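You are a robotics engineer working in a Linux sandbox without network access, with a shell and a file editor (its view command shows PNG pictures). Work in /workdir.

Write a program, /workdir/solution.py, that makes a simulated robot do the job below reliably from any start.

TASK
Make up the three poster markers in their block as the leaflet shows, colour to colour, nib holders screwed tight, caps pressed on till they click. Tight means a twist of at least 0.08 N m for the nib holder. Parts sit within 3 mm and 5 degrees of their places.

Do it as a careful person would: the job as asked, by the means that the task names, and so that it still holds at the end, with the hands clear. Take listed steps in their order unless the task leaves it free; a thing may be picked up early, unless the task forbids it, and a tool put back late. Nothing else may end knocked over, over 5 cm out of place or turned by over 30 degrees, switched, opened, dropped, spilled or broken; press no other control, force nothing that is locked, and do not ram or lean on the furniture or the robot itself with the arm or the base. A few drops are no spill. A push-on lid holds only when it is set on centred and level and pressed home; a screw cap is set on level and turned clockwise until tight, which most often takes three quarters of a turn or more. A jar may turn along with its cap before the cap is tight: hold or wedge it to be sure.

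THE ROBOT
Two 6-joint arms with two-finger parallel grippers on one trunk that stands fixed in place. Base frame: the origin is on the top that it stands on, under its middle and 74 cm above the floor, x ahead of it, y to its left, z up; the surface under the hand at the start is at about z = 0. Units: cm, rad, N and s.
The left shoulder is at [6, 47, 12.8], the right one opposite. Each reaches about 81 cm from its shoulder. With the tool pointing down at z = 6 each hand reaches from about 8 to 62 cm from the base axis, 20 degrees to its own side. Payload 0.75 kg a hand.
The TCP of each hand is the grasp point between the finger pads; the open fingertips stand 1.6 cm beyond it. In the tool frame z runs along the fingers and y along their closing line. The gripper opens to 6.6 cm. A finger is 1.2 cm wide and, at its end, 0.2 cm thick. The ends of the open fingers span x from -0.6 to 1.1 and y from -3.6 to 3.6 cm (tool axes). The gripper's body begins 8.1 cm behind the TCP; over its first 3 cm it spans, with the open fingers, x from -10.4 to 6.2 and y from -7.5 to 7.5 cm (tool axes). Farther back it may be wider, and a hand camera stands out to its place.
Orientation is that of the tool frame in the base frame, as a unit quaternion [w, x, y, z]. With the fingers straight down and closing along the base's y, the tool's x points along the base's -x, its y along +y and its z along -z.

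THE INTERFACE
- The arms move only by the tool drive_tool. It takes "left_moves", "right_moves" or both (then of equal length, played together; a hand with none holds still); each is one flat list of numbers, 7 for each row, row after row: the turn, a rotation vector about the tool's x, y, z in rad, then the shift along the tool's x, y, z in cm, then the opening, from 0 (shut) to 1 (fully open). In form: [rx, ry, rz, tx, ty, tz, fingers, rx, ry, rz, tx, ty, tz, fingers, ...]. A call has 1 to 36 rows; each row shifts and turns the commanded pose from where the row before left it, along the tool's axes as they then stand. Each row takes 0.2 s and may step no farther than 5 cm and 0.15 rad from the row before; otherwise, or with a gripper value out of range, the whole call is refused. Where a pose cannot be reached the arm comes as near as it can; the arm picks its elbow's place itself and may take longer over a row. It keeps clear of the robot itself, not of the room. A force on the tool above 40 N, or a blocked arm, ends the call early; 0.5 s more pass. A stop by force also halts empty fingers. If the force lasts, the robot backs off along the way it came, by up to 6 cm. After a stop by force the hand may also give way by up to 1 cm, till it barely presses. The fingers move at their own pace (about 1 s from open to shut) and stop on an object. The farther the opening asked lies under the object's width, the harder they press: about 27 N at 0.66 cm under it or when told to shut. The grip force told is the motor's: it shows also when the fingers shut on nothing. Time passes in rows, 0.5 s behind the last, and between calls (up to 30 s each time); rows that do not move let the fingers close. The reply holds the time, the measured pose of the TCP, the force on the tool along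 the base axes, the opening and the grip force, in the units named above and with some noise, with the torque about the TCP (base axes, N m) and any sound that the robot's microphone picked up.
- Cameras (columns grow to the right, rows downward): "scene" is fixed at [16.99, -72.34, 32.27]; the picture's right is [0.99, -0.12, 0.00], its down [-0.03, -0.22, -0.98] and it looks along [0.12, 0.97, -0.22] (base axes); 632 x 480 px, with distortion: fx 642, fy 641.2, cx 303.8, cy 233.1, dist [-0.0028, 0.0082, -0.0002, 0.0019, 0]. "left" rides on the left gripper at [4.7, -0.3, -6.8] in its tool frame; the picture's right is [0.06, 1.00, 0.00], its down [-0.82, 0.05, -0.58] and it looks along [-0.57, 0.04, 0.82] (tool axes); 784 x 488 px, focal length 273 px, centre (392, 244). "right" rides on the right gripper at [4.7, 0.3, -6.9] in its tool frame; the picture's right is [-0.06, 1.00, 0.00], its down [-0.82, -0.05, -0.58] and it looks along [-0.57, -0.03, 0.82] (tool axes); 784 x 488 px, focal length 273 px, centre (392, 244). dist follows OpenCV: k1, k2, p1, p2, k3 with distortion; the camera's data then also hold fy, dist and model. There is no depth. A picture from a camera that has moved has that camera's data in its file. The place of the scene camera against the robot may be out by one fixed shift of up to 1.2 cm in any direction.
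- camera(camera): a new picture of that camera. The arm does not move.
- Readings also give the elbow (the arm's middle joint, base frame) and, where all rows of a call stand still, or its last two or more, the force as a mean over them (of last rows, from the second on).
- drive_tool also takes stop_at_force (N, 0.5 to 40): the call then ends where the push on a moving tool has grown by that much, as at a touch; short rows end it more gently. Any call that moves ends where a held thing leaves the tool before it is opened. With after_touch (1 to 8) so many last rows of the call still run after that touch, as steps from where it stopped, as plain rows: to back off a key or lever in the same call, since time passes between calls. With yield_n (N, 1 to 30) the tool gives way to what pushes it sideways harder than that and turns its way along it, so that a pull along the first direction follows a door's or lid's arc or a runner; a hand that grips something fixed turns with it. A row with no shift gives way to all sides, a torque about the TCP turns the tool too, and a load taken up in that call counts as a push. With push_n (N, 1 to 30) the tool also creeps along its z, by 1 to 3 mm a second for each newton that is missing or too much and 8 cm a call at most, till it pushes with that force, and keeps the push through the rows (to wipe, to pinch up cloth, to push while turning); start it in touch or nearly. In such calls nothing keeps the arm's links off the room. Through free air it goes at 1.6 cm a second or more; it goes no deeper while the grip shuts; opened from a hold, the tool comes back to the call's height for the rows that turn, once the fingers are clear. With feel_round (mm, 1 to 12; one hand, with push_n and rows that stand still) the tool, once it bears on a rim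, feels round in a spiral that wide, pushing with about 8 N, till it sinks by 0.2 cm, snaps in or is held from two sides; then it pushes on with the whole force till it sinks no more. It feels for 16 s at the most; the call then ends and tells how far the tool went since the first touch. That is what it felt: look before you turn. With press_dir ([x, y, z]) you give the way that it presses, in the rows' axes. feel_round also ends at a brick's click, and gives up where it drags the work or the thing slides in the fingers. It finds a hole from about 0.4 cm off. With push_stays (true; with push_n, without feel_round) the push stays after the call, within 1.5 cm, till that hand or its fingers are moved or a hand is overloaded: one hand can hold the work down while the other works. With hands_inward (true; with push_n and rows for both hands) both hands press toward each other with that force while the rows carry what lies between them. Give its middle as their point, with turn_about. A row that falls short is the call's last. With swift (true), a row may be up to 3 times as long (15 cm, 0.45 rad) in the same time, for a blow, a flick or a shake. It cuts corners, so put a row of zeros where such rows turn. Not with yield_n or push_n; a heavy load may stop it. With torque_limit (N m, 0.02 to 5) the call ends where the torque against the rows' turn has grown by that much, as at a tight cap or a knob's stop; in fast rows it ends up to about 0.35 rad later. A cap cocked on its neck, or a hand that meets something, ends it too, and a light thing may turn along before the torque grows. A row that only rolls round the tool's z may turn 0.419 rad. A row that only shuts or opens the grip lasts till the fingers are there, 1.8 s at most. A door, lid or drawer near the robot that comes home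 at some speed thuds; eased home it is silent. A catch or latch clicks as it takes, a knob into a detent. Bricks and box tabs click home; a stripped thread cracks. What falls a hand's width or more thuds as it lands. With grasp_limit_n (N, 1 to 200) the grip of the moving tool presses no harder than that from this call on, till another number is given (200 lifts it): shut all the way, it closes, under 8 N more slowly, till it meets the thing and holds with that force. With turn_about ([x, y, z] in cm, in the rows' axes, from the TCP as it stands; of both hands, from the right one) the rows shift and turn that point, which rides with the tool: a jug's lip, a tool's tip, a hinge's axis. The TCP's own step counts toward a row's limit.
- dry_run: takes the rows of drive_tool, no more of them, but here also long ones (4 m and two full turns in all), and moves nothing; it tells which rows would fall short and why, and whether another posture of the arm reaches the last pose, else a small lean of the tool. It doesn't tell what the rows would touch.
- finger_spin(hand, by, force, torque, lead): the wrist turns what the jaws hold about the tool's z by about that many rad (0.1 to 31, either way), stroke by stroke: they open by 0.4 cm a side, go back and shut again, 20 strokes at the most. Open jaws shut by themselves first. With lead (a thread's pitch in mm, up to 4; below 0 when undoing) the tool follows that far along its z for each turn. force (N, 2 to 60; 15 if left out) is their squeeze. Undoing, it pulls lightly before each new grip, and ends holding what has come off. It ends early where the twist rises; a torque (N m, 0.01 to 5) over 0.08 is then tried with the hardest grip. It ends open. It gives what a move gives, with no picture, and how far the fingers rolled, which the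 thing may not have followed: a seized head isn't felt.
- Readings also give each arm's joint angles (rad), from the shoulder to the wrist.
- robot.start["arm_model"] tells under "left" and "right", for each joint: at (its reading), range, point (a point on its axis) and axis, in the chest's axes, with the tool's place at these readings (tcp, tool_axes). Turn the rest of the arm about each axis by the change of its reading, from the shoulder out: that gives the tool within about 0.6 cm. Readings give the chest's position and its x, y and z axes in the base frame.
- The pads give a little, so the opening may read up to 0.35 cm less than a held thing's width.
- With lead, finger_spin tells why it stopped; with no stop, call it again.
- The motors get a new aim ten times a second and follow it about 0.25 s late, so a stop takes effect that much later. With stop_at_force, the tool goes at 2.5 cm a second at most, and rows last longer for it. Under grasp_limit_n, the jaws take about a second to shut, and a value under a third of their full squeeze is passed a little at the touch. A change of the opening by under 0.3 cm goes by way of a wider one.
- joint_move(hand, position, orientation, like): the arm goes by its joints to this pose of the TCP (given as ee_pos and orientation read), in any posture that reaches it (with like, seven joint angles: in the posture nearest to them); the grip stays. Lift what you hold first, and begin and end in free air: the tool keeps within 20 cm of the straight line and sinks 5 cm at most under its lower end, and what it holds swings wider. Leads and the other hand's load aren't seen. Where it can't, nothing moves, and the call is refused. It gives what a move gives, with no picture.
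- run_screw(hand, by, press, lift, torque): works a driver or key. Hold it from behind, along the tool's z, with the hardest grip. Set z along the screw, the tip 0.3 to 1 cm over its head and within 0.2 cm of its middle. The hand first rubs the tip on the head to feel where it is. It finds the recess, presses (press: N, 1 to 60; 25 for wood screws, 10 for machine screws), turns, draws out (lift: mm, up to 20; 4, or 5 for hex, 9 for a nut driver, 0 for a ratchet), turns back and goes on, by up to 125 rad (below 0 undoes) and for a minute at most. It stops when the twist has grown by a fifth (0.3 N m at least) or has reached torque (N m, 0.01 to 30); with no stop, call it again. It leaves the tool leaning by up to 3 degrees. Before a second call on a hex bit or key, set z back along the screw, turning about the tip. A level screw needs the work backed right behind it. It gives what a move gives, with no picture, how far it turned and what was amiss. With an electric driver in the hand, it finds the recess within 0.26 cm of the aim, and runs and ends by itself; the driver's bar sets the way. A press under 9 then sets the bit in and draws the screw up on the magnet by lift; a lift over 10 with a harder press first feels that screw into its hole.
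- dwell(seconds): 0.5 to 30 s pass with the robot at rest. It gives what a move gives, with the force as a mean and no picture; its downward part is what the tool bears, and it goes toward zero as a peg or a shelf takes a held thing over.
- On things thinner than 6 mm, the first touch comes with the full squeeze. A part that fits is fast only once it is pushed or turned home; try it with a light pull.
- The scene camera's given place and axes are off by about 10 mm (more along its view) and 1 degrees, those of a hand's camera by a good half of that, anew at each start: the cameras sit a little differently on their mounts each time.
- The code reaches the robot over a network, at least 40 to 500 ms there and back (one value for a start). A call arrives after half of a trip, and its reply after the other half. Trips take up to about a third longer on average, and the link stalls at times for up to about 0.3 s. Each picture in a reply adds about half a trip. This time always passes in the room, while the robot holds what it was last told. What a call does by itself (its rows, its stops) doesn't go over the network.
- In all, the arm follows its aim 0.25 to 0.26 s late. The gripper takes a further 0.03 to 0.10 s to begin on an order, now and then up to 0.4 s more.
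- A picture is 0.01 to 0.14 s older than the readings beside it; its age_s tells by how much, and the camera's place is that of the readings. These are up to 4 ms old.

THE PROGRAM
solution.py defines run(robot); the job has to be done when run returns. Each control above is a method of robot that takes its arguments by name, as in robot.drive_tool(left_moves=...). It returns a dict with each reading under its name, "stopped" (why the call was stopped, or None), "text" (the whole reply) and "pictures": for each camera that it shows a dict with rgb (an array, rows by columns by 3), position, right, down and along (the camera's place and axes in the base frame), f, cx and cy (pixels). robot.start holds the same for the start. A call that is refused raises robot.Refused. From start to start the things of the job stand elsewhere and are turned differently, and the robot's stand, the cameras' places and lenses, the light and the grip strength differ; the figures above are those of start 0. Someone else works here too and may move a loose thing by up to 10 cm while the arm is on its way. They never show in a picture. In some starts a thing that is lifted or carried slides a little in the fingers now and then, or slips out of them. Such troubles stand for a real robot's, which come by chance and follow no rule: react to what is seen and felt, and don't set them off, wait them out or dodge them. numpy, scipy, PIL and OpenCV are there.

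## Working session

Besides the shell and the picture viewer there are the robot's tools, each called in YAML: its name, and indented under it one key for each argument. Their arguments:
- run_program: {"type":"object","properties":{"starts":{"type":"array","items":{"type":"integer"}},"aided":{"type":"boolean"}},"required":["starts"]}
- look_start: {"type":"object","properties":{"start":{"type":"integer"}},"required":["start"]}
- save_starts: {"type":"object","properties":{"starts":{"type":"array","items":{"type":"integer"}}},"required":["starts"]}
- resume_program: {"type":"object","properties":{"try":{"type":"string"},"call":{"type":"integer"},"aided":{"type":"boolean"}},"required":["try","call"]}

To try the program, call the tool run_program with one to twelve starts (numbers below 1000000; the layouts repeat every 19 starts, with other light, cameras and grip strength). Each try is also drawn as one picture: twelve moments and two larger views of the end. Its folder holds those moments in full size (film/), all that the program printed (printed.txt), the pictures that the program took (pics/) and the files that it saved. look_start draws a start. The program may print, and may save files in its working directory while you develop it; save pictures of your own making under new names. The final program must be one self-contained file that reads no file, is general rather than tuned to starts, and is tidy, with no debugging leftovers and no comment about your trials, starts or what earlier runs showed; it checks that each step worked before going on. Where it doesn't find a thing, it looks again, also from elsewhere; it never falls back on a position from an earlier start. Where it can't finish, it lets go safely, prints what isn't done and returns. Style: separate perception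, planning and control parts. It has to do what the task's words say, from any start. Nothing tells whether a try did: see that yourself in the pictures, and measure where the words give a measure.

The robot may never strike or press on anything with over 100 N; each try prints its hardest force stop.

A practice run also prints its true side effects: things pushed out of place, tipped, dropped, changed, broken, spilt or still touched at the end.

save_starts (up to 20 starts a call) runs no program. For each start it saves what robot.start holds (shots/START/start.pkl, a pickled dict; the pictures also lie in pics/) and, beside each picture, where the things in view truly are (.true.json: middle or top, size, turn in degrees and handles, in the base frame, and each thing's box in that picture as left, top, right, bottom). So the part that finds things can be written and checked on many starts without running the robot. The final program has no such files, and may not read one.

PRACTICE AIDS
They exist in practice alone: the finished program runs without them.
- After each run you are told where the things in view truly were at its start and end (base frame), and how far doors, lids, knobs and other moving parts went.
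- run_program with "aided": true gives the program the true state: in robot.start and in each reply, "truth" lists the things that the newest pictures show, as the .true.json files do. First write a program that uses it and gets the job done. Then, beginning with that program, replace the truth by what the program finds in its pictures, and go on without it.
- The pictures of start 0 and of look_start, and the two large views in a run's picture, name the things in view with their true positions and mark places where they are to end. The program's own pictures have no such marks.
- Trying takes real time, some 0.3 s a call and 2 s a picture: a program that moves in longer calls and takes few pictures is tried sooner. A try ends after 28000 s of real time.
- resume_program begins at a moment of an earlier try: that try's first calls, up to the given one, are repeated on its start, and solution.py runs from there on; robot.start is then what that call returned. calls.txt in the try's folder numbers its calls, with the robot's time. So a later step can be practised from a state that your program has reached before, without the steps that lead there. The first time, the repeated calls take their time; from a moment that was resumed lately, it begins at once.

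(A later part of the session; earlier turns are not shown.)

View /workdir/view/m.png

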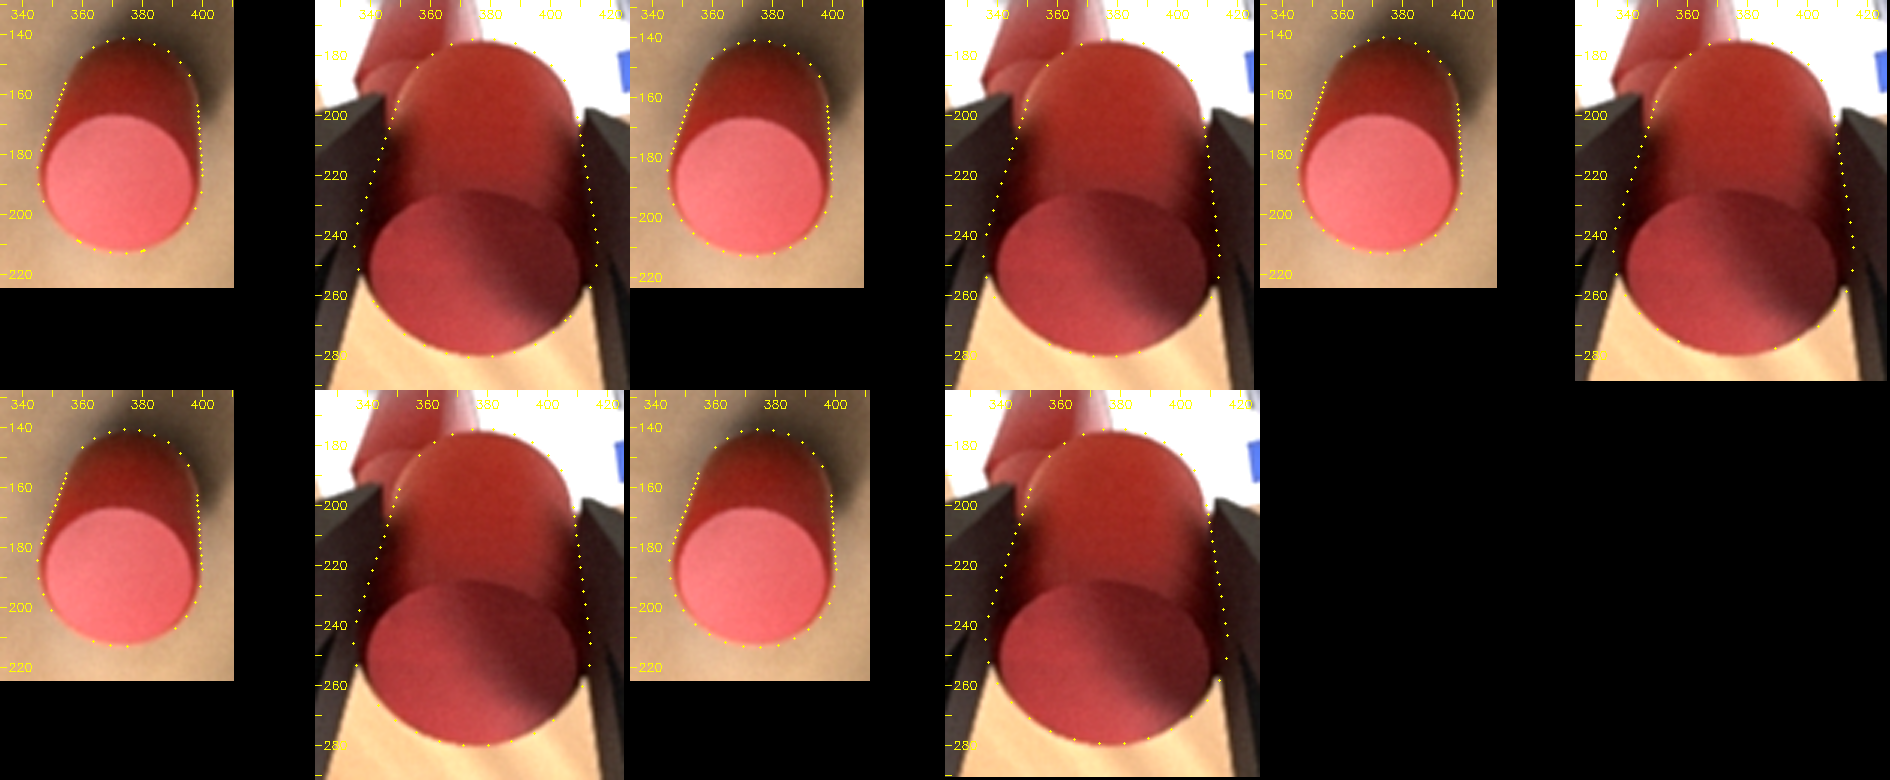

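```bash
cd /workdir && wc -l src/*.py && cat src/a_geometry.py src/b_vision.py
```

```text
  235 src/a_geometry.py
  257 src/b_vision.py
  176 src/c_shapes.py
   92 src/d_finding.py
  260 src/e_scene.py
  309 src/f_planning.py
  156 src/g_arm.py
  184 src/h_hands.py
   84 src/i_job.py
 1753 total
import cv2
import numpy as np
from scipy.spatial.transform import Rotation

# ======================================================================
# Geometry: poses are 4 x 4 matrices, lengths are cm, angles are rad
# ======================================================================

X, Y, Z = np.eye(3)
DEG = np.pi / 180


def unit(v):
    v = np.asarray(v, float)
    return v / np.maximum(np.linalg.norm(v, axis=-1, keepdims=True), 1e-12)


def norm(v):
    return float(np.linalg.norm(v))


def rot(vector):
    return cv2.Rodrigues(np.asarray(vector, float))[0]


def rotvec(matrix):
    return Rotation.from_matrix(matrix[:3, :3]).as_rotvec()


def pose(position=(0, 0, 0), rotation=None):
    t = np.eye(4)
    t[:3, 3] = position
    if rotation is not None:
        t[:3, :3] = rotation[:3, :3]
    return t


def inv(t):
    return pose(-t[:3, :3].T @ t[:3, 3], t[:3, :3].T)


def apply(t, points):
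    return np.asarray(points, float) @ t[:3, :3].T + t[:3, 3]


def twist(x):
    """The pose for six numbers: a shift, then a rotation vector."""
    return pose(x[:3], rot(x[3:6]))


def untwist(t):
    return np.r_[t[:3, 3], rotvec(t)]


def shifted(t, shift):
    return pose(t[:3, 3] + shift, t)


def turned(t, vector, about):
    """The pose t, turned by a rotation vector about a point."""
    r = rot(vector)
    return pose(about + r @ (t[:3, 3] - about), r @ t[:3, :3])


def between(a, b, share):
    return pose(a[:3, 3] + share * (b[:3, 3] - a[:3, 3]),
                a[:3, :3] @ rot(share * rotvec(a[:3, :3].T @ b[:3, :3])))


def align(a, b):
    """The shortest rotation vector that takes direction a to direction b."""
    axis = np.cross(unit(a), unit(b))
    if norm(axis) < 1e-9 and np.dot(a, b) < 0:
        return np.pi * unit(np.cross(a, X if abs(unit(a)[0]) < 0.9 else Y))
    return unit(axis) * np.arctan2(norm(axis), np.dot(unit(a), unit(b)))


def angle(a, b):
    return norm(align(a, b))


def wrap(a, period=2 * np.pi):
    return (a + period / 2) % period - period / 2


def heading(v):
    return float(np.arctan2(v[1], v[0]))


def swing(a, b, axis):
    """The signed angle about an axis from direction a to direction b."""
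    return float(np.arctan2(np.linalg.det([axis, a, b]), a @ b - (a @ axis) * (b @ axis)))


def gauss_newton(residuals, x, rounds=4, step=1e-4):
    """Least squares; returns the solution and its information matrix."""
    x = np.array(x, float)
    for _ in range(rounds):
        r = residuals(x)
        jac = np.stack([(residuals(x + step * e) - r) / step for e in np.eye(len(x))], 1)
        info = jac.T @ jac
        dx = np.linalg.solve(info + 1e-9 * np.eye(len(x)), -jac.T @ r)
        x += dx
        if np.abs(dx).max() < 1e-5:
            break
    return x, info


class Chain:
    """Kinematics of one arm, from the robot's own description of it."""

    def __init__(self, model, chest):
        self.used = [i for i, axis in enumerate(model["axis"]) if norm(axis) > 0.5]
        self.zero = np.array(model["at"])[self.used]
        self.low, self.high = np.array(model["range"])[self.used].T
        self.points = np.array(model["point"])[self.used] + chest
        self.axes = unit(np.array(model["axis"])[self.used])
        u, _, v = np.linalg.svd(np.array(model["tool_axes"]).T)
        self.tool = pose(np.array(model["tcp"]) + chest, u @ v)
        self.shoulder = self.points[1]

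    def frames(self, q):
        """The tool's pose, and a point and the direction of each joint's axis."""
        t, points, axes = np.eye(4), [], []
        for point, axis, turn in zip(self.points, self.axes, q - self.zero):
            points.append(t[:3, :3] @ point + t[:3, 3])
            axes.append(t[:3, :3] @ axis)
            r = rot(axis * turn)
            t = t @ pose(point - r @ point, r)
        return t @ self.tool, np.array(points), np.array(axes)

    def forward(self, q):
        return self.frames(q)[0]

    def jacobian(self, q):
        t, points, axes = self.frames(q)
        return t, np.vstack([np.cross(axes, t[:3, 3] - points).T, axes.T])

    def inverse(self, goal, q):
        """The joint angles near q that give the goal, or None."""
        q = np.array(q, float)
        scale = np.array([1, 1, 1, 20, 20, 20.0])
        for _ in range(40):
            t, jac = self.jacobian(q)
            error = scale * np.r_[goal[:3, 3] - t[:3, 3], rotvec(goal[:3, :3] @ t[:3, :3].T)]
            if norm(error) < 1e-3:
                return q
            jac = scale[:, None] * jac
            dq = np.linalg.solve(jac.T @ jac + 0.02 * np.eye(6), jac.T @ error)
            q += dq * min(1.0, 0.35 / np.abs(dq).max())
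        return None

    def postures(self, goal):
        """The elbow-up joint angles that give the goal, in closed form: none, one or two sets."""
        (base, shoulder, elbow, _, wrist, _), axes = self.points, self.axes
        motion = goal @ inv(self.tool)
        centre = apply(motion, wrist)
        upper, lower = elbow - shoulder, wrist - elbow
        cosine = (norm(centre - shoulder) ** 2 - upper @ upper - lower @ lower) / (2 * norm(upper) * norm(lower))
        if abs(cosine) > 1:
            return []
        waist = swing(wrist - base, centre - base, axes[0])
        bend = np.arccos(cosine) - swing(upper, lower, axes[2])
        facing, bent = rot(axes[0] * waist), rot(axes[2] * bend)
        lift = swing(upper + bent @ lower, facing.T @ (centre - shoulder), axes[1])
        rest = (facing @ rot(axes[1] * lift) @ bent).T @ motion[:3, :3]
        straight = rot(-axes[4] * self.zero[4]) @ axes[5]
        size, found = np.arccos(np.clip(straight @ rest @ axes[5], -1, 1)), []
        for pitch in (size - self.zero[4], -size - self.zero[4]):
            pitched = rot(axes[4] * pitch)
            twirl = swing(pitched @ axes[5], rest @ axes[5], axes[3])
            roll = swing(axes[4], (rot(axes[3] * twirl) @ pitched).T @ rest @ axes[4], axes[5])
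            q = wrap(self.zero + [waist, lift, bend, twirl, pitch, roll])
            if self.margin(q) > 0:
                found.append(q)
        return found

    def margin(self, q):
        return float(min((q - self.low).min(), (self.high - q).min()))


def balls(points, radius):
    points = np.atleast_2d(points)
    return np.c_[points, np.full(len(points), radius)]


def solid(frame, half, rounding=0.0):
    """A box about the frame's origin, its edges along z rounded outward."""
    return inv(frame), np.asarray(half, float), rounding


def rod(a, b, radius):
    return solid(pose((a + b) / 2, rot(align(Z, b - a))), (0, 0, norm(b - a) / 2), radius)


class Room:
    """The table and all that stands on it."""

    def __init__(self, solids):
        self.solids = solids
        frames = np.array([s[0] for s in solids])
        self.turns, self.shifts = frames[:, :3, :3].transpose(0, 2, 1), frames[:, None, :3, 3]
        self.halves = np.array([s[1] for s in solids])[:, None]
        self.roundings = np.array([s[2] for s in solids])[:, None]

    def plus(self, solids):
        return Room(self.solids + solids)

    def distances(self, points, which=slice(None)):
        d = np.abs(points @ self.turns[which] + self.shifts[which]) - self.halves[which]
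        out = np.maximum(d, 0)
        flat = np.hypot(out[..., 0], out[..., 1]) + np.minimum(np.maximum(d[..., 0], d[..., 1]), 0) - self.roundings[which]
        return np.hypot(np.maximum(flat, 0), out[..., 2]) + np.minimum(np.maximum(flat, d[..., 2]), 0)

    def hides(self, points, eye, margin=0.1):
        """Which points lie in or behind a solid, seen from the eye."""
        start = points @ self.turns + self.shifts
        way = eye[None] @ self.turns + self.shifts - start + 1e-9
        half = self.halves + self.roundings[..., None] * [1, 1, 0] + margin
        a, b = (-half - start) / way, (half - start) / way
        enter, leave = np.minimum(a, b).max(-1), np.maximum(a, b).min(-1)
        return ((enter < leave) & (leave > 0) & (enter < 1)).any(0)

    def clearance(self, frame, local, table=True):
        """How far balls, given in a frame, stay from everything; more than 4 cm counts as 4."""
        points, radii = apply(frame, local[:, :3]), local[:, 3]
        middle = points.mean(0, keepdims=True)
        near = self.distances(middle)[:, 0] < (np.linalg.norm(points - middle, axis=1) + radii).max() + 4
        least = min((self.distances(points, near) - radii).min(), 4.0) if near.any() else 4.0
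        return float(min(least, (points[:, 2] - radii).min()) if table else least)

    def arm_clearance(self, chain, q, hand, table=True):
        tool, joints, _ = chain.frames(q)
        forearm = balls(joints[2] + np.outer(np.linspace(0.3, 1, 6), joints[4] - joints[2]), 4.0)
        return min(self.clearance(tool, hand, table), self.clearance(np.eye(4), forearm))


# ======================================================================
# Perception: pictures, colours and the fitting of outlines to edges
# ======================================================================

COLOURS = ("red", "green", "blue")
GAMMA = 2.2
FRINGE = 0.25


def ramp(x, low, high):
    return np.clip((x - low) / (high - low), 0, 1)


class View:
    """One picture with its camera's pose (columns: right, down, along)."""

    def __init__(self, picture, camera, balance=(1.0, 1.0, 1.0), table_tint=(0.0, 0.0)):
        self.image = picture["rgb"].astype(np.float32) * np.float32(balance)
        self.table_tint = table_tint
        self.height, self.width = self.image.shape[:2]
        self.focal = np.array([picture["f"], picture.get("fy", picture["f"])], float)
        self.centre = np.array([picture["cx"], picture["cy"]], float) - 0.5
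        self.camera = camera
        self.hidden = np.zeros((self.height, self.width), bool)
        self.maps = {}

    def pixels(self, local):
        return self.focal * local[..., :2] / np.maximum(local[..., 2:], 0.3) + self.centre

    def project(self, points):
        return self.pixels(apply(inv(self.camera), points))

    def rays(self, uv):
        xy = (np.asarray(uv, float) - self.centre) / self.focal
        return unit(np.concatenate([xy, np.ones_like(xy[..., :1])], -1)) @ self.camera[:3, :3].T

    def on_level(self, uv, z):
        rays, eye = self.rays(uv), self.camera[:3, 3]
        return eye + rays * (z - eye[2]) / np.minimum(rays[..., 2:], -1e-3)

    def inside(self, uv, border=2):
        return ((uv[..., 0] > border) & (uv[..., 0] < self.width - 1 - border)
                & (uv[..., 1] > border) & (uv[..., 1] < self.height - 1 - border))

    def lookup(self, layer, uv):
        uv = np.rint(uv).astype(int)
        return layer[np.clip(uv[..., 1], 0, self.height - 1), np.clip(uv[..., 0], 0, self.width - 1)]

    def cover(self, hulls, frame, margin=3):
        """The pixels behind convex pieces that are given in some frame."""
        mask = np.zeros((self.height, self.width), np.uint8)
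        local = inv(self.camera) @ frame
        for hull in hulls:
            seen = apply(local, hull)
            if seen[:, 2].max() > 0.5:
                corners = cv2.convexHull(np.int32(np.clip(self.pixels(seen), -9000, 9000)))
                cv2.fillConvexPoly(mask, corners, 1)
                cv2.polylines(mask, [corners], True, 1, 2 * margin + 1)
        return mask > 0

    def blobs(self, mask, smallest):
        """The pixels of each connected region, as arrays of (column, row)."""
        count, labels, stats, _ = cv2.connectedComponentsWithStats(mask.astype(np.uint8))
        found = []
        for k in range(1, count):
            x, y, w, h, area = stats[k]
            if area >= smallest:
                found.append(np.argwhere(labels[y:y + h, x:x + w] == k)[:, ::-1] + [x, y])
        return found

    def levels(self):
        if "levels" not in self.maps:
            self.maps["levels"] = np.log(cv2.GaussianBlur(self.image, (0, 0), 0.7) + 8)
        return self.maps["levels"]

    def shows(self, points):
        """The pixels of points, and which of the points are in the picture and not behind the fingers."""
        local = apply(inv(self.camera), points)
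        uv = self.pixels(local)
        return uv, self.inside(uv) & (local[..., 2] > 2) & ~self.lookup(self.hidden, uv)

    def layer(self, name):
        """How much each pixel looks like the named material, from 0 to 1."""
        if name not in self.maps:
            r, g, b = cv2.split(self.levels())
            if name == "red":
                value = ramp(r - g - 0.5 * np.abs(g - b), 0.2, 0.5)
            elif name == "green":
                value = ramp(0.8 * (g - r) + 0.6 * (g - b), 0.1, 0.38) * ramp(g - b, 0.05, 0.25)
            elif name == "blue":
                value = ramp(b - g, 0.03, 0.22)
            elif name == "tint":
                value = np.max([self.layer(colour) for colour in COLOURS], 0)
            elif name == "white":
                spread = np.maximum(np.maximum(r, g), b) - np.minimum(np.minimum(r, g), b)
                value = ramp(spread, 0.34, 0.16) * ramp(g, 3.85, 4.2)
            elif name == "table":
                value = ramp(np.hypot((r - g - self.table_tint[0]) / 0.1, (g - b - self.table_tint[1]) / 0.13), 1.6, 0.8)
                value *= ramp(g, 3.3, 3.7)
            else:
                value = g / 0.5 if name == "light" else -g / 0.5
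            self.maps[name] = value.astype(np.float32)
        return self.maps[name]

    def edges(self, uv, normals, material, reach):
        """Seeks along each outward normal for where the material ends.

        Returns the distances in pixels and a weight for each, 0 where there is no edge.
        """
        steps = np.arange(-reach - 3.5, reach + 3.6, 0.5)
        line = uv[:, None] + steps[None, :, None] * normals[:, None]
        along = normals[:, None, ::-1] * [1.0, -1.0]

        def sample(layer):
            grids = [(line + k * along).astype(np.float32) for k in (-1.2, 0, 1.2)]
            return sum(cv2.remap(layer, g, None, cv2.INTER_LINEAR, borderMode=cv2.BORDER_REPLICATE)
                       for g in grids) / 3

        colour = sample(self.image)
        change = np.linalg.norm(colour[:, 2:-6] - colour[:, 6:-2], axis=2)
        if material == "any":
            drop = np.ones_like(change)
        else:
            share = sample(self.layer(material))
            drop = (share[:, :-8] + share[:, 1:-7] - share[:, 7:-1] - share[:, 8:]) / 2
        middle = steps[4:-4]
        score = np.minimum(drop, 1) * np.sqrt(change) * np.exp(-0.5 * (middle / (reach + 0.5)) ** 2)
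        score[:, :3] = score[:, -3:] = -1
        rows, best = np.arange(len(uv)), score.argmax(1)
        window = colour[rows[:, None], np.clip(best[:, None] + np.arange(-2, 11), 0, len(steps) - 1)]
        contrast = window[:, 1:4].mean(1) - window[:, -4:-1].mean(1)
        light = (window / 100) ** GAMMA
        level = np.einsum("nkc,nc->nk", light, unit(light[:, 1:4].mean(1) - light[:, -4:-1].mean(1)))
        slope = level[:, :-2] - level[:, 2:]
        slope = np.maximum(slope - 0.4 * slope.max(1, keepdims=True), 0) + 1e-9
        offset = middle[best] + slope @ np.arange(-2.5, 2.6, 0.5) / slope.sum(1) + FRINGE * (material in COLOURS)
        found = uv + offset[:, None] * normals
        weight = ramp(drop[rows, best], 0.2, 0.5) * ramp(np.linalg.norm(contrast, axis=1), 8, 30)
        return offset, weight * self.inside(found, 3) * self.inside(uv, 3)


class Outline:
    """Points on the edges of a model, with the material on their inner side."""

    def __init__(self):
        self.parts = []

    def add(self, points, tangents, outward, material, weight=1.0):
        points = np.atleast_2d(points)
        if len(points):
            self.parts.append((points, np.broadcast_to(tangents, points.shape),
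                               np.broadcast_to(outward, points.shape), material, weight))
        return self

    def line(self, a, b, outward, material, count=8, weight=1.0, trim=0.1):
        a, b = np.asarray(a, float), np.asarray(b, float)
        share = np.linspace(trim, 1 - trim, count)[:, None]
        return self.add(a + share * (b - a), unit(b - a), outward, material, weight)

    def without(self, hidden):
        """The outline less the points for which hidden(points) holds."""
        outline = Outline()
        if self.parts:
            ends = np.cumsum([len(part[0]) for part in self.parts])
            shown = np.split(~hidden(np.vstack([part[0] for part in self.parts])), ends[:-1])
            for (points, tangents, outward, material, weight), keep in zip(self.parts, shown):
                outline.add(points[keep], tangents[keep], outward[keep], material, weight)
        return outline

    def include(self, other):
        self.parts += other.parts
        return self

    def rectangle(self, centre, size, material, count=6, weight=1.0, trim=0.15):
        for u, v, a, b in ((X, Y, size[0], size[1]), (Y, X, size[1], size[0])):
            for side in (-1, 1):
                mid = centre + side * u * a / 2
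                self.line(mid - v * b / 2, mid + v * b / 2, side * u, material,
                          max(3, round(count * b / max(size))), weight, trim)
        return self


class Matches:
    """The edges found in one view for the outline of one model."""

    def __init__(self, view, outline, local, reach, hidden=None):
        points, normals, targets, weights = [], [], [], []
        by_material = {}
        for part in outline.parts:
            by_material.setdefault(part[3], []).append(part)
        for material, parts in by_material.items():
            p, tangent, outward = (np.vstack([part[k] for part in parts]) for k in range(3))
            w = np.concatenate([np.full(len(part[0]), part[4]) for part in parts])
            seen = apply(local, p)
            uv = view.pixels(seen)
            n = unit(view.pixels(apply(local, p + 0.01 * tangent)) - uv)[:, ::-1] * [1, -1]
            n *= np.sign(np.sum(n * (view.pixels(apply(local, p + 0.01 * outward)) - uv), 1))[:, None]
            keep = view.inside(uv, 4) & (seen[:, 2] > 1.5)
            if hidden is not None:
                keep &= ~view.lookup(hidden, uv)
            if not keep.any():
                continue
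            offset, weight = view.edges(uv[keep], n[keep], material, reach)
            points.append(p[keep])
            normals.append(n[keep])
            targets.append(uv[keep] + offset[:, None] * n[keep])
            weights.append(weight * w[keep])
        self.view = view
        self.points = np.vstack(points + [np.zeros((0, 3))])
        self.normals = np.vstack(normals + [np.zeros((0, 2))])
        self.targets = np.vstack(targets + [np.zeros((0, 2))])
        self.weights = np.concatenate(weights + [np.zeros(0)])

    def errors(self, local):
        return np.sum((self.view.pixels(apply(local, self.points)) - self.targets) * self.normals, 1)

    def trust(self, local, scale):
        return self.weights / (1 + (self.errors(local) / scale) ** 2) ** 2

    def support(self, local):
        """The share of the outline that lies on edges, and how many points that is."""
        good = float(np.sum(np.minimum(self.weights * 2, 1) * (np.abs(self.errors(local)) < 1.2)))
        return good / max(len(self.points), 1), good


class Fit:
    """Moves a model till its outline lies on the edges in one or more views.

    sights holds (view, hidden pixels or None); place(x) gives the model's pose in the views'
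    frame; shape(eye, k) gives its outline for view k; spread is how far x may stray from zero.
    """

    def __init__(self, sights, place, shape, spread, reaches=(8, 5, 3, 2), x=None):
        spread = np.asarray(spread, float)
        eyes = [inv(view.camera) for view, _ in sights]
        x = np.zeros(len(spread)) if x is None else np.array(x, float)

        def match(reach):
            locals_ = [eye @ place(x) for eye in eyes]
            return [Matches(view, shape(inv(local)[:3, 3], k), local, reach, hidden)
                    for k, ((view, hidden), local) in enumerate(zip(sights, locals_))]

        def residuals(y):
            at = place(y)
            return np.concatenate([w * m.errors(eye @ at) for w, m, eye in zip(weights, matches, eyes)] + [y / spread])

        for reach in reaches:
            matches = match(reach)
            for scale in (reach, reach / 2.5):
                weights = [np.sqrt(m.trust(eye @ place(x), scale)) / max(reach / 3, 0.6) for m, eye in zip(matches, eyes)]
                x, self.info = gauss_newton(residuals, x, 2)
        self.x, self.pose, self.matches = x, place(x), matches
        self.sigma = np.sqrt(np.diag(np.linalg.inv(self.info)))
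        self.count = sum(m.support(eye @ self.pose)[1] for m, eye in zip(matches, eyes))
        self.share = self.count / max(sum(len(m.points) for m in matches), 1)
```

```bash
cd /workdir && cat src/c_shapes.py src/d_finding.py
```

```text
# ======================================================================
# Perception: the shapes of the parts and of the fingers
# ======================================================================

BLOCK_SIZE = np.array([20.0, 8.0, 3.4])
SOCKET_PITCH, SOCKET_WIDTH, SOCKET_FLOOR = 6.2, 2.34, 0.8
HOLDER_SIZE = np.array([14.0, 6.0, 4.0])
HOLDER_PITCH, HOLDER_FLOOR = 4.5, 0.6
TAG_Y, TAG_SIZE = -2.71, (2.81, 1.41)
LEAFLET_LEAN, LEAFLET_LENGTH = 29 * DEG, 31.0
FULL_OPENING = 6.6


def box_corners(low, high):
    return np.array([[x, y, z] for x in (low[0], high[0]) for y in (low[1], high[1])
                     for z in (low[2], high[2])], float)


def tag_centre(slot):
    return np.array([slot * SOCKET_PITCH, TAG_Y, BLOCK_SIZE[2] + 0.04])


def block_outline(empty=(-1, 0, 1)):
    outline = Outline().rectangle(BLOCK_SIZE[2] * Z, BLOCK_SIZE[:2], "white", 20, 0.6, 0.04)
    for slot in (-1, 0, 1):
        outline.rectangle(tag_centre(slot), TAG_SIZE, "tint", 7)
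        if slot in empty:
            outline.rectangle(np.array([slot * SOCKET_PITCH, 0, BLOCK_SIZE[2]]), (SOCKET_WIDTH,) * 2, "dark")
    return outline


def finger_outline(width):
    """The three straight edges that each finger shows to its camera, in the tool frame."""
    outline = Outline()
    for side in (-1, 1):
        def at(x, y, z):
            return np.array([x, side * (width / 2 + y), z])
        outline.line(at(-0.096, -0.014, 1.6), at(-1.935, 0.509, -3.507), -side * Y, "dark", 24, trim=0.04)
        outline.line(at(-0.096, -0.014, 1.6), at(0.906, -0.014, 1.604), -side * Y, "dark", 6, trim=0.2)
        outline.line(at(0.906, 0.165, 1.604), at(1.573, 1.63, -1.694), X, "dark", 20, trim=0.05)
    return outline


def finger_hulls(width):
    """Convex pieces that together cover the fingers, in the tool frame."""
    tip = [[-0.1, 0, 1.6], [0.9, 0, 1.6], [0.9, 0.2, 1.6], [-0.1, 0.2, 1.6], [1.6, 0.3, -1.7], [1.6, 1.65, -1.7],
           [-1.95, 0.5, -3.5], [-1.95, 2.2, -3.5]]
    bow = [[1.6, 0.3, -1.7], [1.6, 1.65, -1.7], [-1.95, 0.5, -3.5], [-2.3, 0.6, -5.2], [-2.3, 2.6, -5.2],
           [2.0, 0.5, -3.2], [2.0, 2.3, -3.2], [2.7, 0.6, -4.3], [2.7, 2.4, -4.3], [2.7, 0.7, -5.4], [2.7, 2.6, -5.4]]
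    return [(np.array(piece) + width / 2 * Y) * [1, side, 1] for piece in (tip, bow) for side in (-1, 1)]


class Turned:
    """A solid of revolution: (radius, height, material of the face that follows) from the bottom up.

    Its patches are bits of its surface: place, normal, area and whether it is white there.
    """

    def __init__(self, profile):
        self.profile = profile
        self.r, self.z = np.array([p[:2] for p in profile], float).T
        self.height, self.radius = self.z.max(), self.r.max()
        wide = self.z[self.r == self.radius].max()
        self.pieces = [(0, wide, 0, self.radius), (wide, self.height, 0, self.r[self.r < self.radius].max())]
        patches = []
        for (r0, z0, material), (r1, z1, _) in zip(profile, profile[1:]):
            length = np.hypot(r1 - r0, z1 - z0)
            count = int(np.ceil(length / 0.8))
            for share in (np.arange(count) + 0.5) / count if material else ():
                r, z = r0 + share * (r1 - r0), z0 + share * (z1 - z0)
                for turn in np.arange(12) * np.pi / 6:
                    out = np.array([np.cos(turn), np.sin(turn), 0])
                    normal = ((z1 - z0) * out - (r1 - r0) * Z) / length
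                    patches.append([*(r * out + z * Z), *normal, r * length / count * np.pi / 6, material == "white"])
        self.patches = np.array(patches)

    def hulls(self):
        ring = np.linspace(0, 2 * np.pi, 16, endpoint=False)
        rings = [np.c_[r * np.cos(ring), r * np.sin(ring), np.full(16, z)] for r, z in zip(self.r, self.z)]
        return [np.vstack(pair) for pair in zip(rings, rings[1:])]

    def in_sight(self, points, eye):
        probes = points[:, None] + unit(eye - points)[:, None] * np.geomspace(0.12, 9, 22)[None, :, None]
        limit = np.interp(probes[..., 2], self.z + 1e-6 * np.arange(len(self.z)), self.r, left=-1, right=-1)
        return ~(np.hypot(probes[..., 0], probes[..., 1]) < limit - 0.02).any(1)

    def outline(self, eye, colour, white="white"):
        """The edges that an eye at this place in the solid's frame can see."""
        outline = Outline()
        ring = np.linspace(0, 2 * np.pi, 28, endpoint=False) + heading(eye)
        radial = np.c_[np.cos(ring), np.sin(ring), 0 * ring]
        slopes = unit(np.c_[np.diff(self.r), np.diff(self.z)])
        materials = [{"colour": colour, "white": white}.get(p[2]) for p in self.profile[:-1]]

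        def facing(face, points):
            normals = slopes[face, 1] * radial - slopes[face, 0] * Z
            return np.sum(normals * unit(eye - points), 1)

        def add(points, tangents, outward, material, keep):
            keep = keep & self.in_sight(points, eye)
            if material:
                outline.add(points[keep], tangents[keep], outward[keep], material)

        for k in range(1, len(self.r) - 1):
            points, tangents = self.r[k] * radial + self.z[k] * Z, np.cross(Z, radial)
            below, above = facing(k - 1, points), facing(k, points)
            up, down = (s * (slopes[j, 0] * radial + slopes[j, 1] * Z) for s, j in ((1, k - 1), (-1, k)))
            if slopes[k - 1, 0] * slopes[k, 1] - slopes[k - 1, 1] * slopes[k, 0] > 0:
                add(points, tangents, up, materials[k - 1], (below > 0.1) & (above < 0))
                add(points, tangents, down, materials[k], (above > 0.1) & (below < 0))
            if materials[k - 1] != materials[k] and colour in materials[k - 1:k + 1]:
                add(points, tangents, up if materials[k - 1] == colour else down, colour, (below > 0.1) & (above > 0.1))
        for k, (dr, dz) in enumerate(slopes):
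            length = np.hypot(self.r[k + 1] - self.r[k], self.z[k + 1] - self.z[k])
            cosine = (dz * self.r[k] + dr * (eye[2] - self.z[k])) / max(dz * np.hypot(*eye[:2]), 1e-9)
            if length < 0.25 or abs(cosine) > 0.98:
                continue
            count = int(np.clip(length / 0.25, 2, 24))
            share = (np.arange(count)[:, None] + 0.5) / count
            for turn in heading(eye) + np.arccos(cosine) * np.array([-1, 1]):
                out = np.array([np.cos(turn), np.sin(turn), 0])
                along = np.tile(dr * out + dz * Z, (count, 1))
                add(self.r[k] * out + self.z[k] * Z + share * length * along, along,
                    np.tile(dz * out - dr * Z, (count, 1)), materials[k], np.ones(count, bool))
        return outline


class Barrel:
    """A square tube with rounded edges and a threaded neck on top."""

    def __init__(self, half, rounding, shoulder, neck):
        self.half, self.rounding, self.shoulder, self.neck = half, rounding, shoulder, neck
        self.height, self.radius = neck.height, half
        self.pieces = [(0, shoulder, half, 0), (shoulder, neck.height, 0, neck.radius)]
        sides = [[*(half * out + across * np.cross(Z, out) + z * Z), *out, 0.75, 0] for out in (X, Y, -X, -Y)
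                 for across in (-0.7, 0, 0.7) for z in np.arange(0.5, shoulder, 1.0)]
        foot = [[x, y, 0, 0, 0, -1, 1.0, 0] for x in (-0.5, 0.5) for y in (-0.5, 0.5)]
        self.patches = np.vstack([sides, foot, neck.patches])

    def in_sight(self, points, eye):
        body = solid(pose(self.shoulder / 2 * Z), (self.half, self.half, self.shoulder / 2))
        return ~Room([body]).hides(points, eye, -0.05)

    def hulls(self):
        return [box_corners((-self.half, -self.half, 0), (self.half, self.half, self.shoulder))] + self.neck.hulls()

    def outline(self, eye, colour):
        outline, middle = Outline(), self.shoulder / 2 * Z
        core = np.array([self.half, self.half, self.shoulder / 2]) - self.rounding
        for k in range(3):
            along, u, v = np.roll(np.eye(3), -k, 0)
            for a, b in ((-1, -1), (-1, 1), (1, -1), (1, 1)):
                point = middle + (a * u + b * v) * core
                normal = unit(np.cross(along, eye - point))
                normal *= np.sign(normal @ (a * u + b * v))
                if a * (normal @ u) >= 0 and b * (normal @ v) >= 0:
                    point = point + self.rounding * normal
                    outline.line(point - along * core, point + along * core, normal, colour,
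                                 26 if k == 2 else 7, trim=0.02 if k == 2 else 0.05)
        return outline.include(self.neck.outline(eye, colour).without(lambda points: ~self.in_sight(points, eye)))


BARREL = Barrel(1.1, 0.15, 9.25, Turned([(0.9, 9.25, "white"), (0.9, 10.2, "white"), (0.78, 10.2, None), (0, 10.2, None)]))
CARTRIDGE = Turned([(0, 0, "colour"), (0.625, 0, "colour"), (0.625, 10.2, "white"), (0.625, 11.2, "white"), (0.52, 11.5, "white"),
                    (0, 11.5, None)])
NIB_HOLDER = Turned([(0, 0, "colour"), (1.2, 0, "colour"), (1.2, 3.1, "colour"), (0.8, 3.1, "white"), (0.8, 3.7, "white"),
                     (0.55, 4.2, "white"), (0.38, 4.2, "colour"), (0.38, 4.9, "colour"), (0.2, 5.3, "colour"), (0, 5.3, None)])
CAP = Turned([(0, 0, "colour"), (1.125, 0, "colour"), (1.125, 2.95, "colour"), (1.0, 3.2, "colour"), (0, 3.2, None)])
SHAPES = {"barrel": BARREL, "cartridge": CARTRIDGE, "nib holder": NIB_HOLDER, "cap": CAP}


def part_solids(shape, frame):
    return [solid(frame @ pose((low + high) / 2 * Z), (half, half, (high - low) / 2), rounding)
            for low, high, half, rounding in shape.pieces]


# ======================================================================
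# Perception: finding the fingers, the block and the parts in pictures
# ======================================================================

def level_pose(x, y, yaw=0.0, z=0.0):
    return pose((x, y, z), rot(yaw * Z))


def lying_pose(shape, middle, yaw):
    axis = np.array([np.cos(yaw), np.sin(yaw), 0])
    return pose(np.r_[middle[:2], shape.radius] - shape.height / 2 * axis, np.c_[-Z, np.cross(axis, -Z), axis])


def settled(seen, resting):
    """The pose seen, with the height and the slope of a pose that rests on its support."""
    yaw = heading(seen[:3, 2]) - heading(resting[:3, 2]) if abs(resting[2, 2]) < 0.5 else swing(resting[:3, 0], seen[:3, 0], Z)
    return pose(np.r_[seen[:2, 3], resting[2, 3]], rot(yaw * Z) @ resting[:3, :3])


def fit_mount(pictures, given, near=None):
    """The camera's true pose on the tool, from (picture, finger opening) pairs."""
    sights = [(View(picture, np.eye(4)), None) for picture, _ in pictures]
    outlines = [finger_outline(width) for _, width in pictures]

    def attempt(x, reaches):
        return Fit(sights, lambda y: inv(given @ twist(y)), lambda eye, k: outlines[k],
                   [0.5, 0.5, 1.2, 0.012, 0.012, 0.012], reaches, x)

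    best = None if near is None else attempt(untwist(inv(given) @ near), (4, 2))
    for shift in [(0, 0, 0)] + [(a, b, c) for c in (0, -1.2, 1.2) for a in (0, -0.6, 0.6) for b in (0.6, -0.6, 0)]:
        if best is not None and best.share > 0.88:
            break
        fit = attempt(np.r_[shift, 0, 0, 0], (24, 16, 10, 6, 3, 2))
        best = fit if best is None or fit.share > best.share else best
    return inv(best.pose), best.share


def fit_block(view, guess, hidden, empty=(-1, 0, 1), reaches=(9, 6, 4, 2, 2)):
    """The block's pose with all six freedoms, or None if too little of it shows."""
    outline = block_outline(empty)
    fit = Fit([(view, hidden)], lambda x: guess @ twist(x), lambda eye, k: outline,
              [3, 3, 3, 0.15, 0.15, 0.15], reaches)
    upright = angle(fit.pose[:3, 2], Z) < 12 * DEG and abs(fit.pose[2, 3]) < 4.5
    return fit if upright and fit.count > 40 and fit.share > 0.65 else None


def find_tags(view, hidden):
    """Coloured patches of about a tag's size that lie on white."""
    tags = []
    for colour in COLOURS:
        for blob in view.blobs((view.layer(colour) > 0.5) & ~hidden, 14):
            centre = blob.mean(0)
            size = cv2.minAreaRect(np.float32(view.on_level(blob, BLOCK_SIZE[2])[:, :2]))[1]
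            rim = cv2.convexHull(np.int32(blob))[:, 0] - centre
            rim = centre + rim + 3.5 * unit(rim)
            if 1.5 < max(size) < 4.4 and 0.6 < min(size) < 2.4 and view.lookup(view.layer("white"), rim).mean() > 0.45:
                tags.append((colour, centre))
    return tags


def find_block(view, hidden, empty=(-1, 0, 1), cover=None):
    """Searches the whole picture for the block; cover(pose) gives the pixels that its markers hide."""
    tags, eye, best = find_tags(view, hidden), view.camera[:3, 3], None
    for i, (colour_a, a) in enumerate(tags):
        for colour_b, b in tags[:i]:
            pa, pb = view.on_level(a, BLOCK_SIZE[2]), view.on_level(b, BLOCK_SIZE[2])
            for slot_a, slot_b in ((-1, 0), (0, 1), (0, -1), (1, 0), (-1, 1), (1, -1)):
                scale = SOCKET_PITCH * abs(slot_b - slot_a) / max(norm(pb - pa), 1e-6)
                if colour_a == colour_b or not 0.78 < scale < 1.28:
                    continue
                rotation = rot(Z * heading((pb - pa) * (slot_b - slot_a)))
                guess = pose(eye + scale * (pa - eye) - rotation @ tag_centre(slot_a), rotation)
                fit = fit_block(view, guess, hidden | cover(guess) if cover else hidden, empty)
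                if fit and (best is None or fit.count > best.count):
                    best = fit
                if best and best.share > 0.85 and best.count > 120:
                    return best
    return best


def read_tags(view, block, hidden):
    """The colour of each tag that shows, by slot."""
    seen = {}
    for slot in (-1, 0, 1):
        uv = view.project(apply(block, tag_centre(slot) + np.outer(np.linspace(-0.9, 0.9, 7), X)))
        uv = uv[view.inside(uv) & ~view.lookup(hidden, uv)]
        for colour in COLOURS:
            if len(uv) >= 4 and view.lookup(view.layer(colour), uv).mean() > 0.7:
                seen[slot] = colour
    return seen
```

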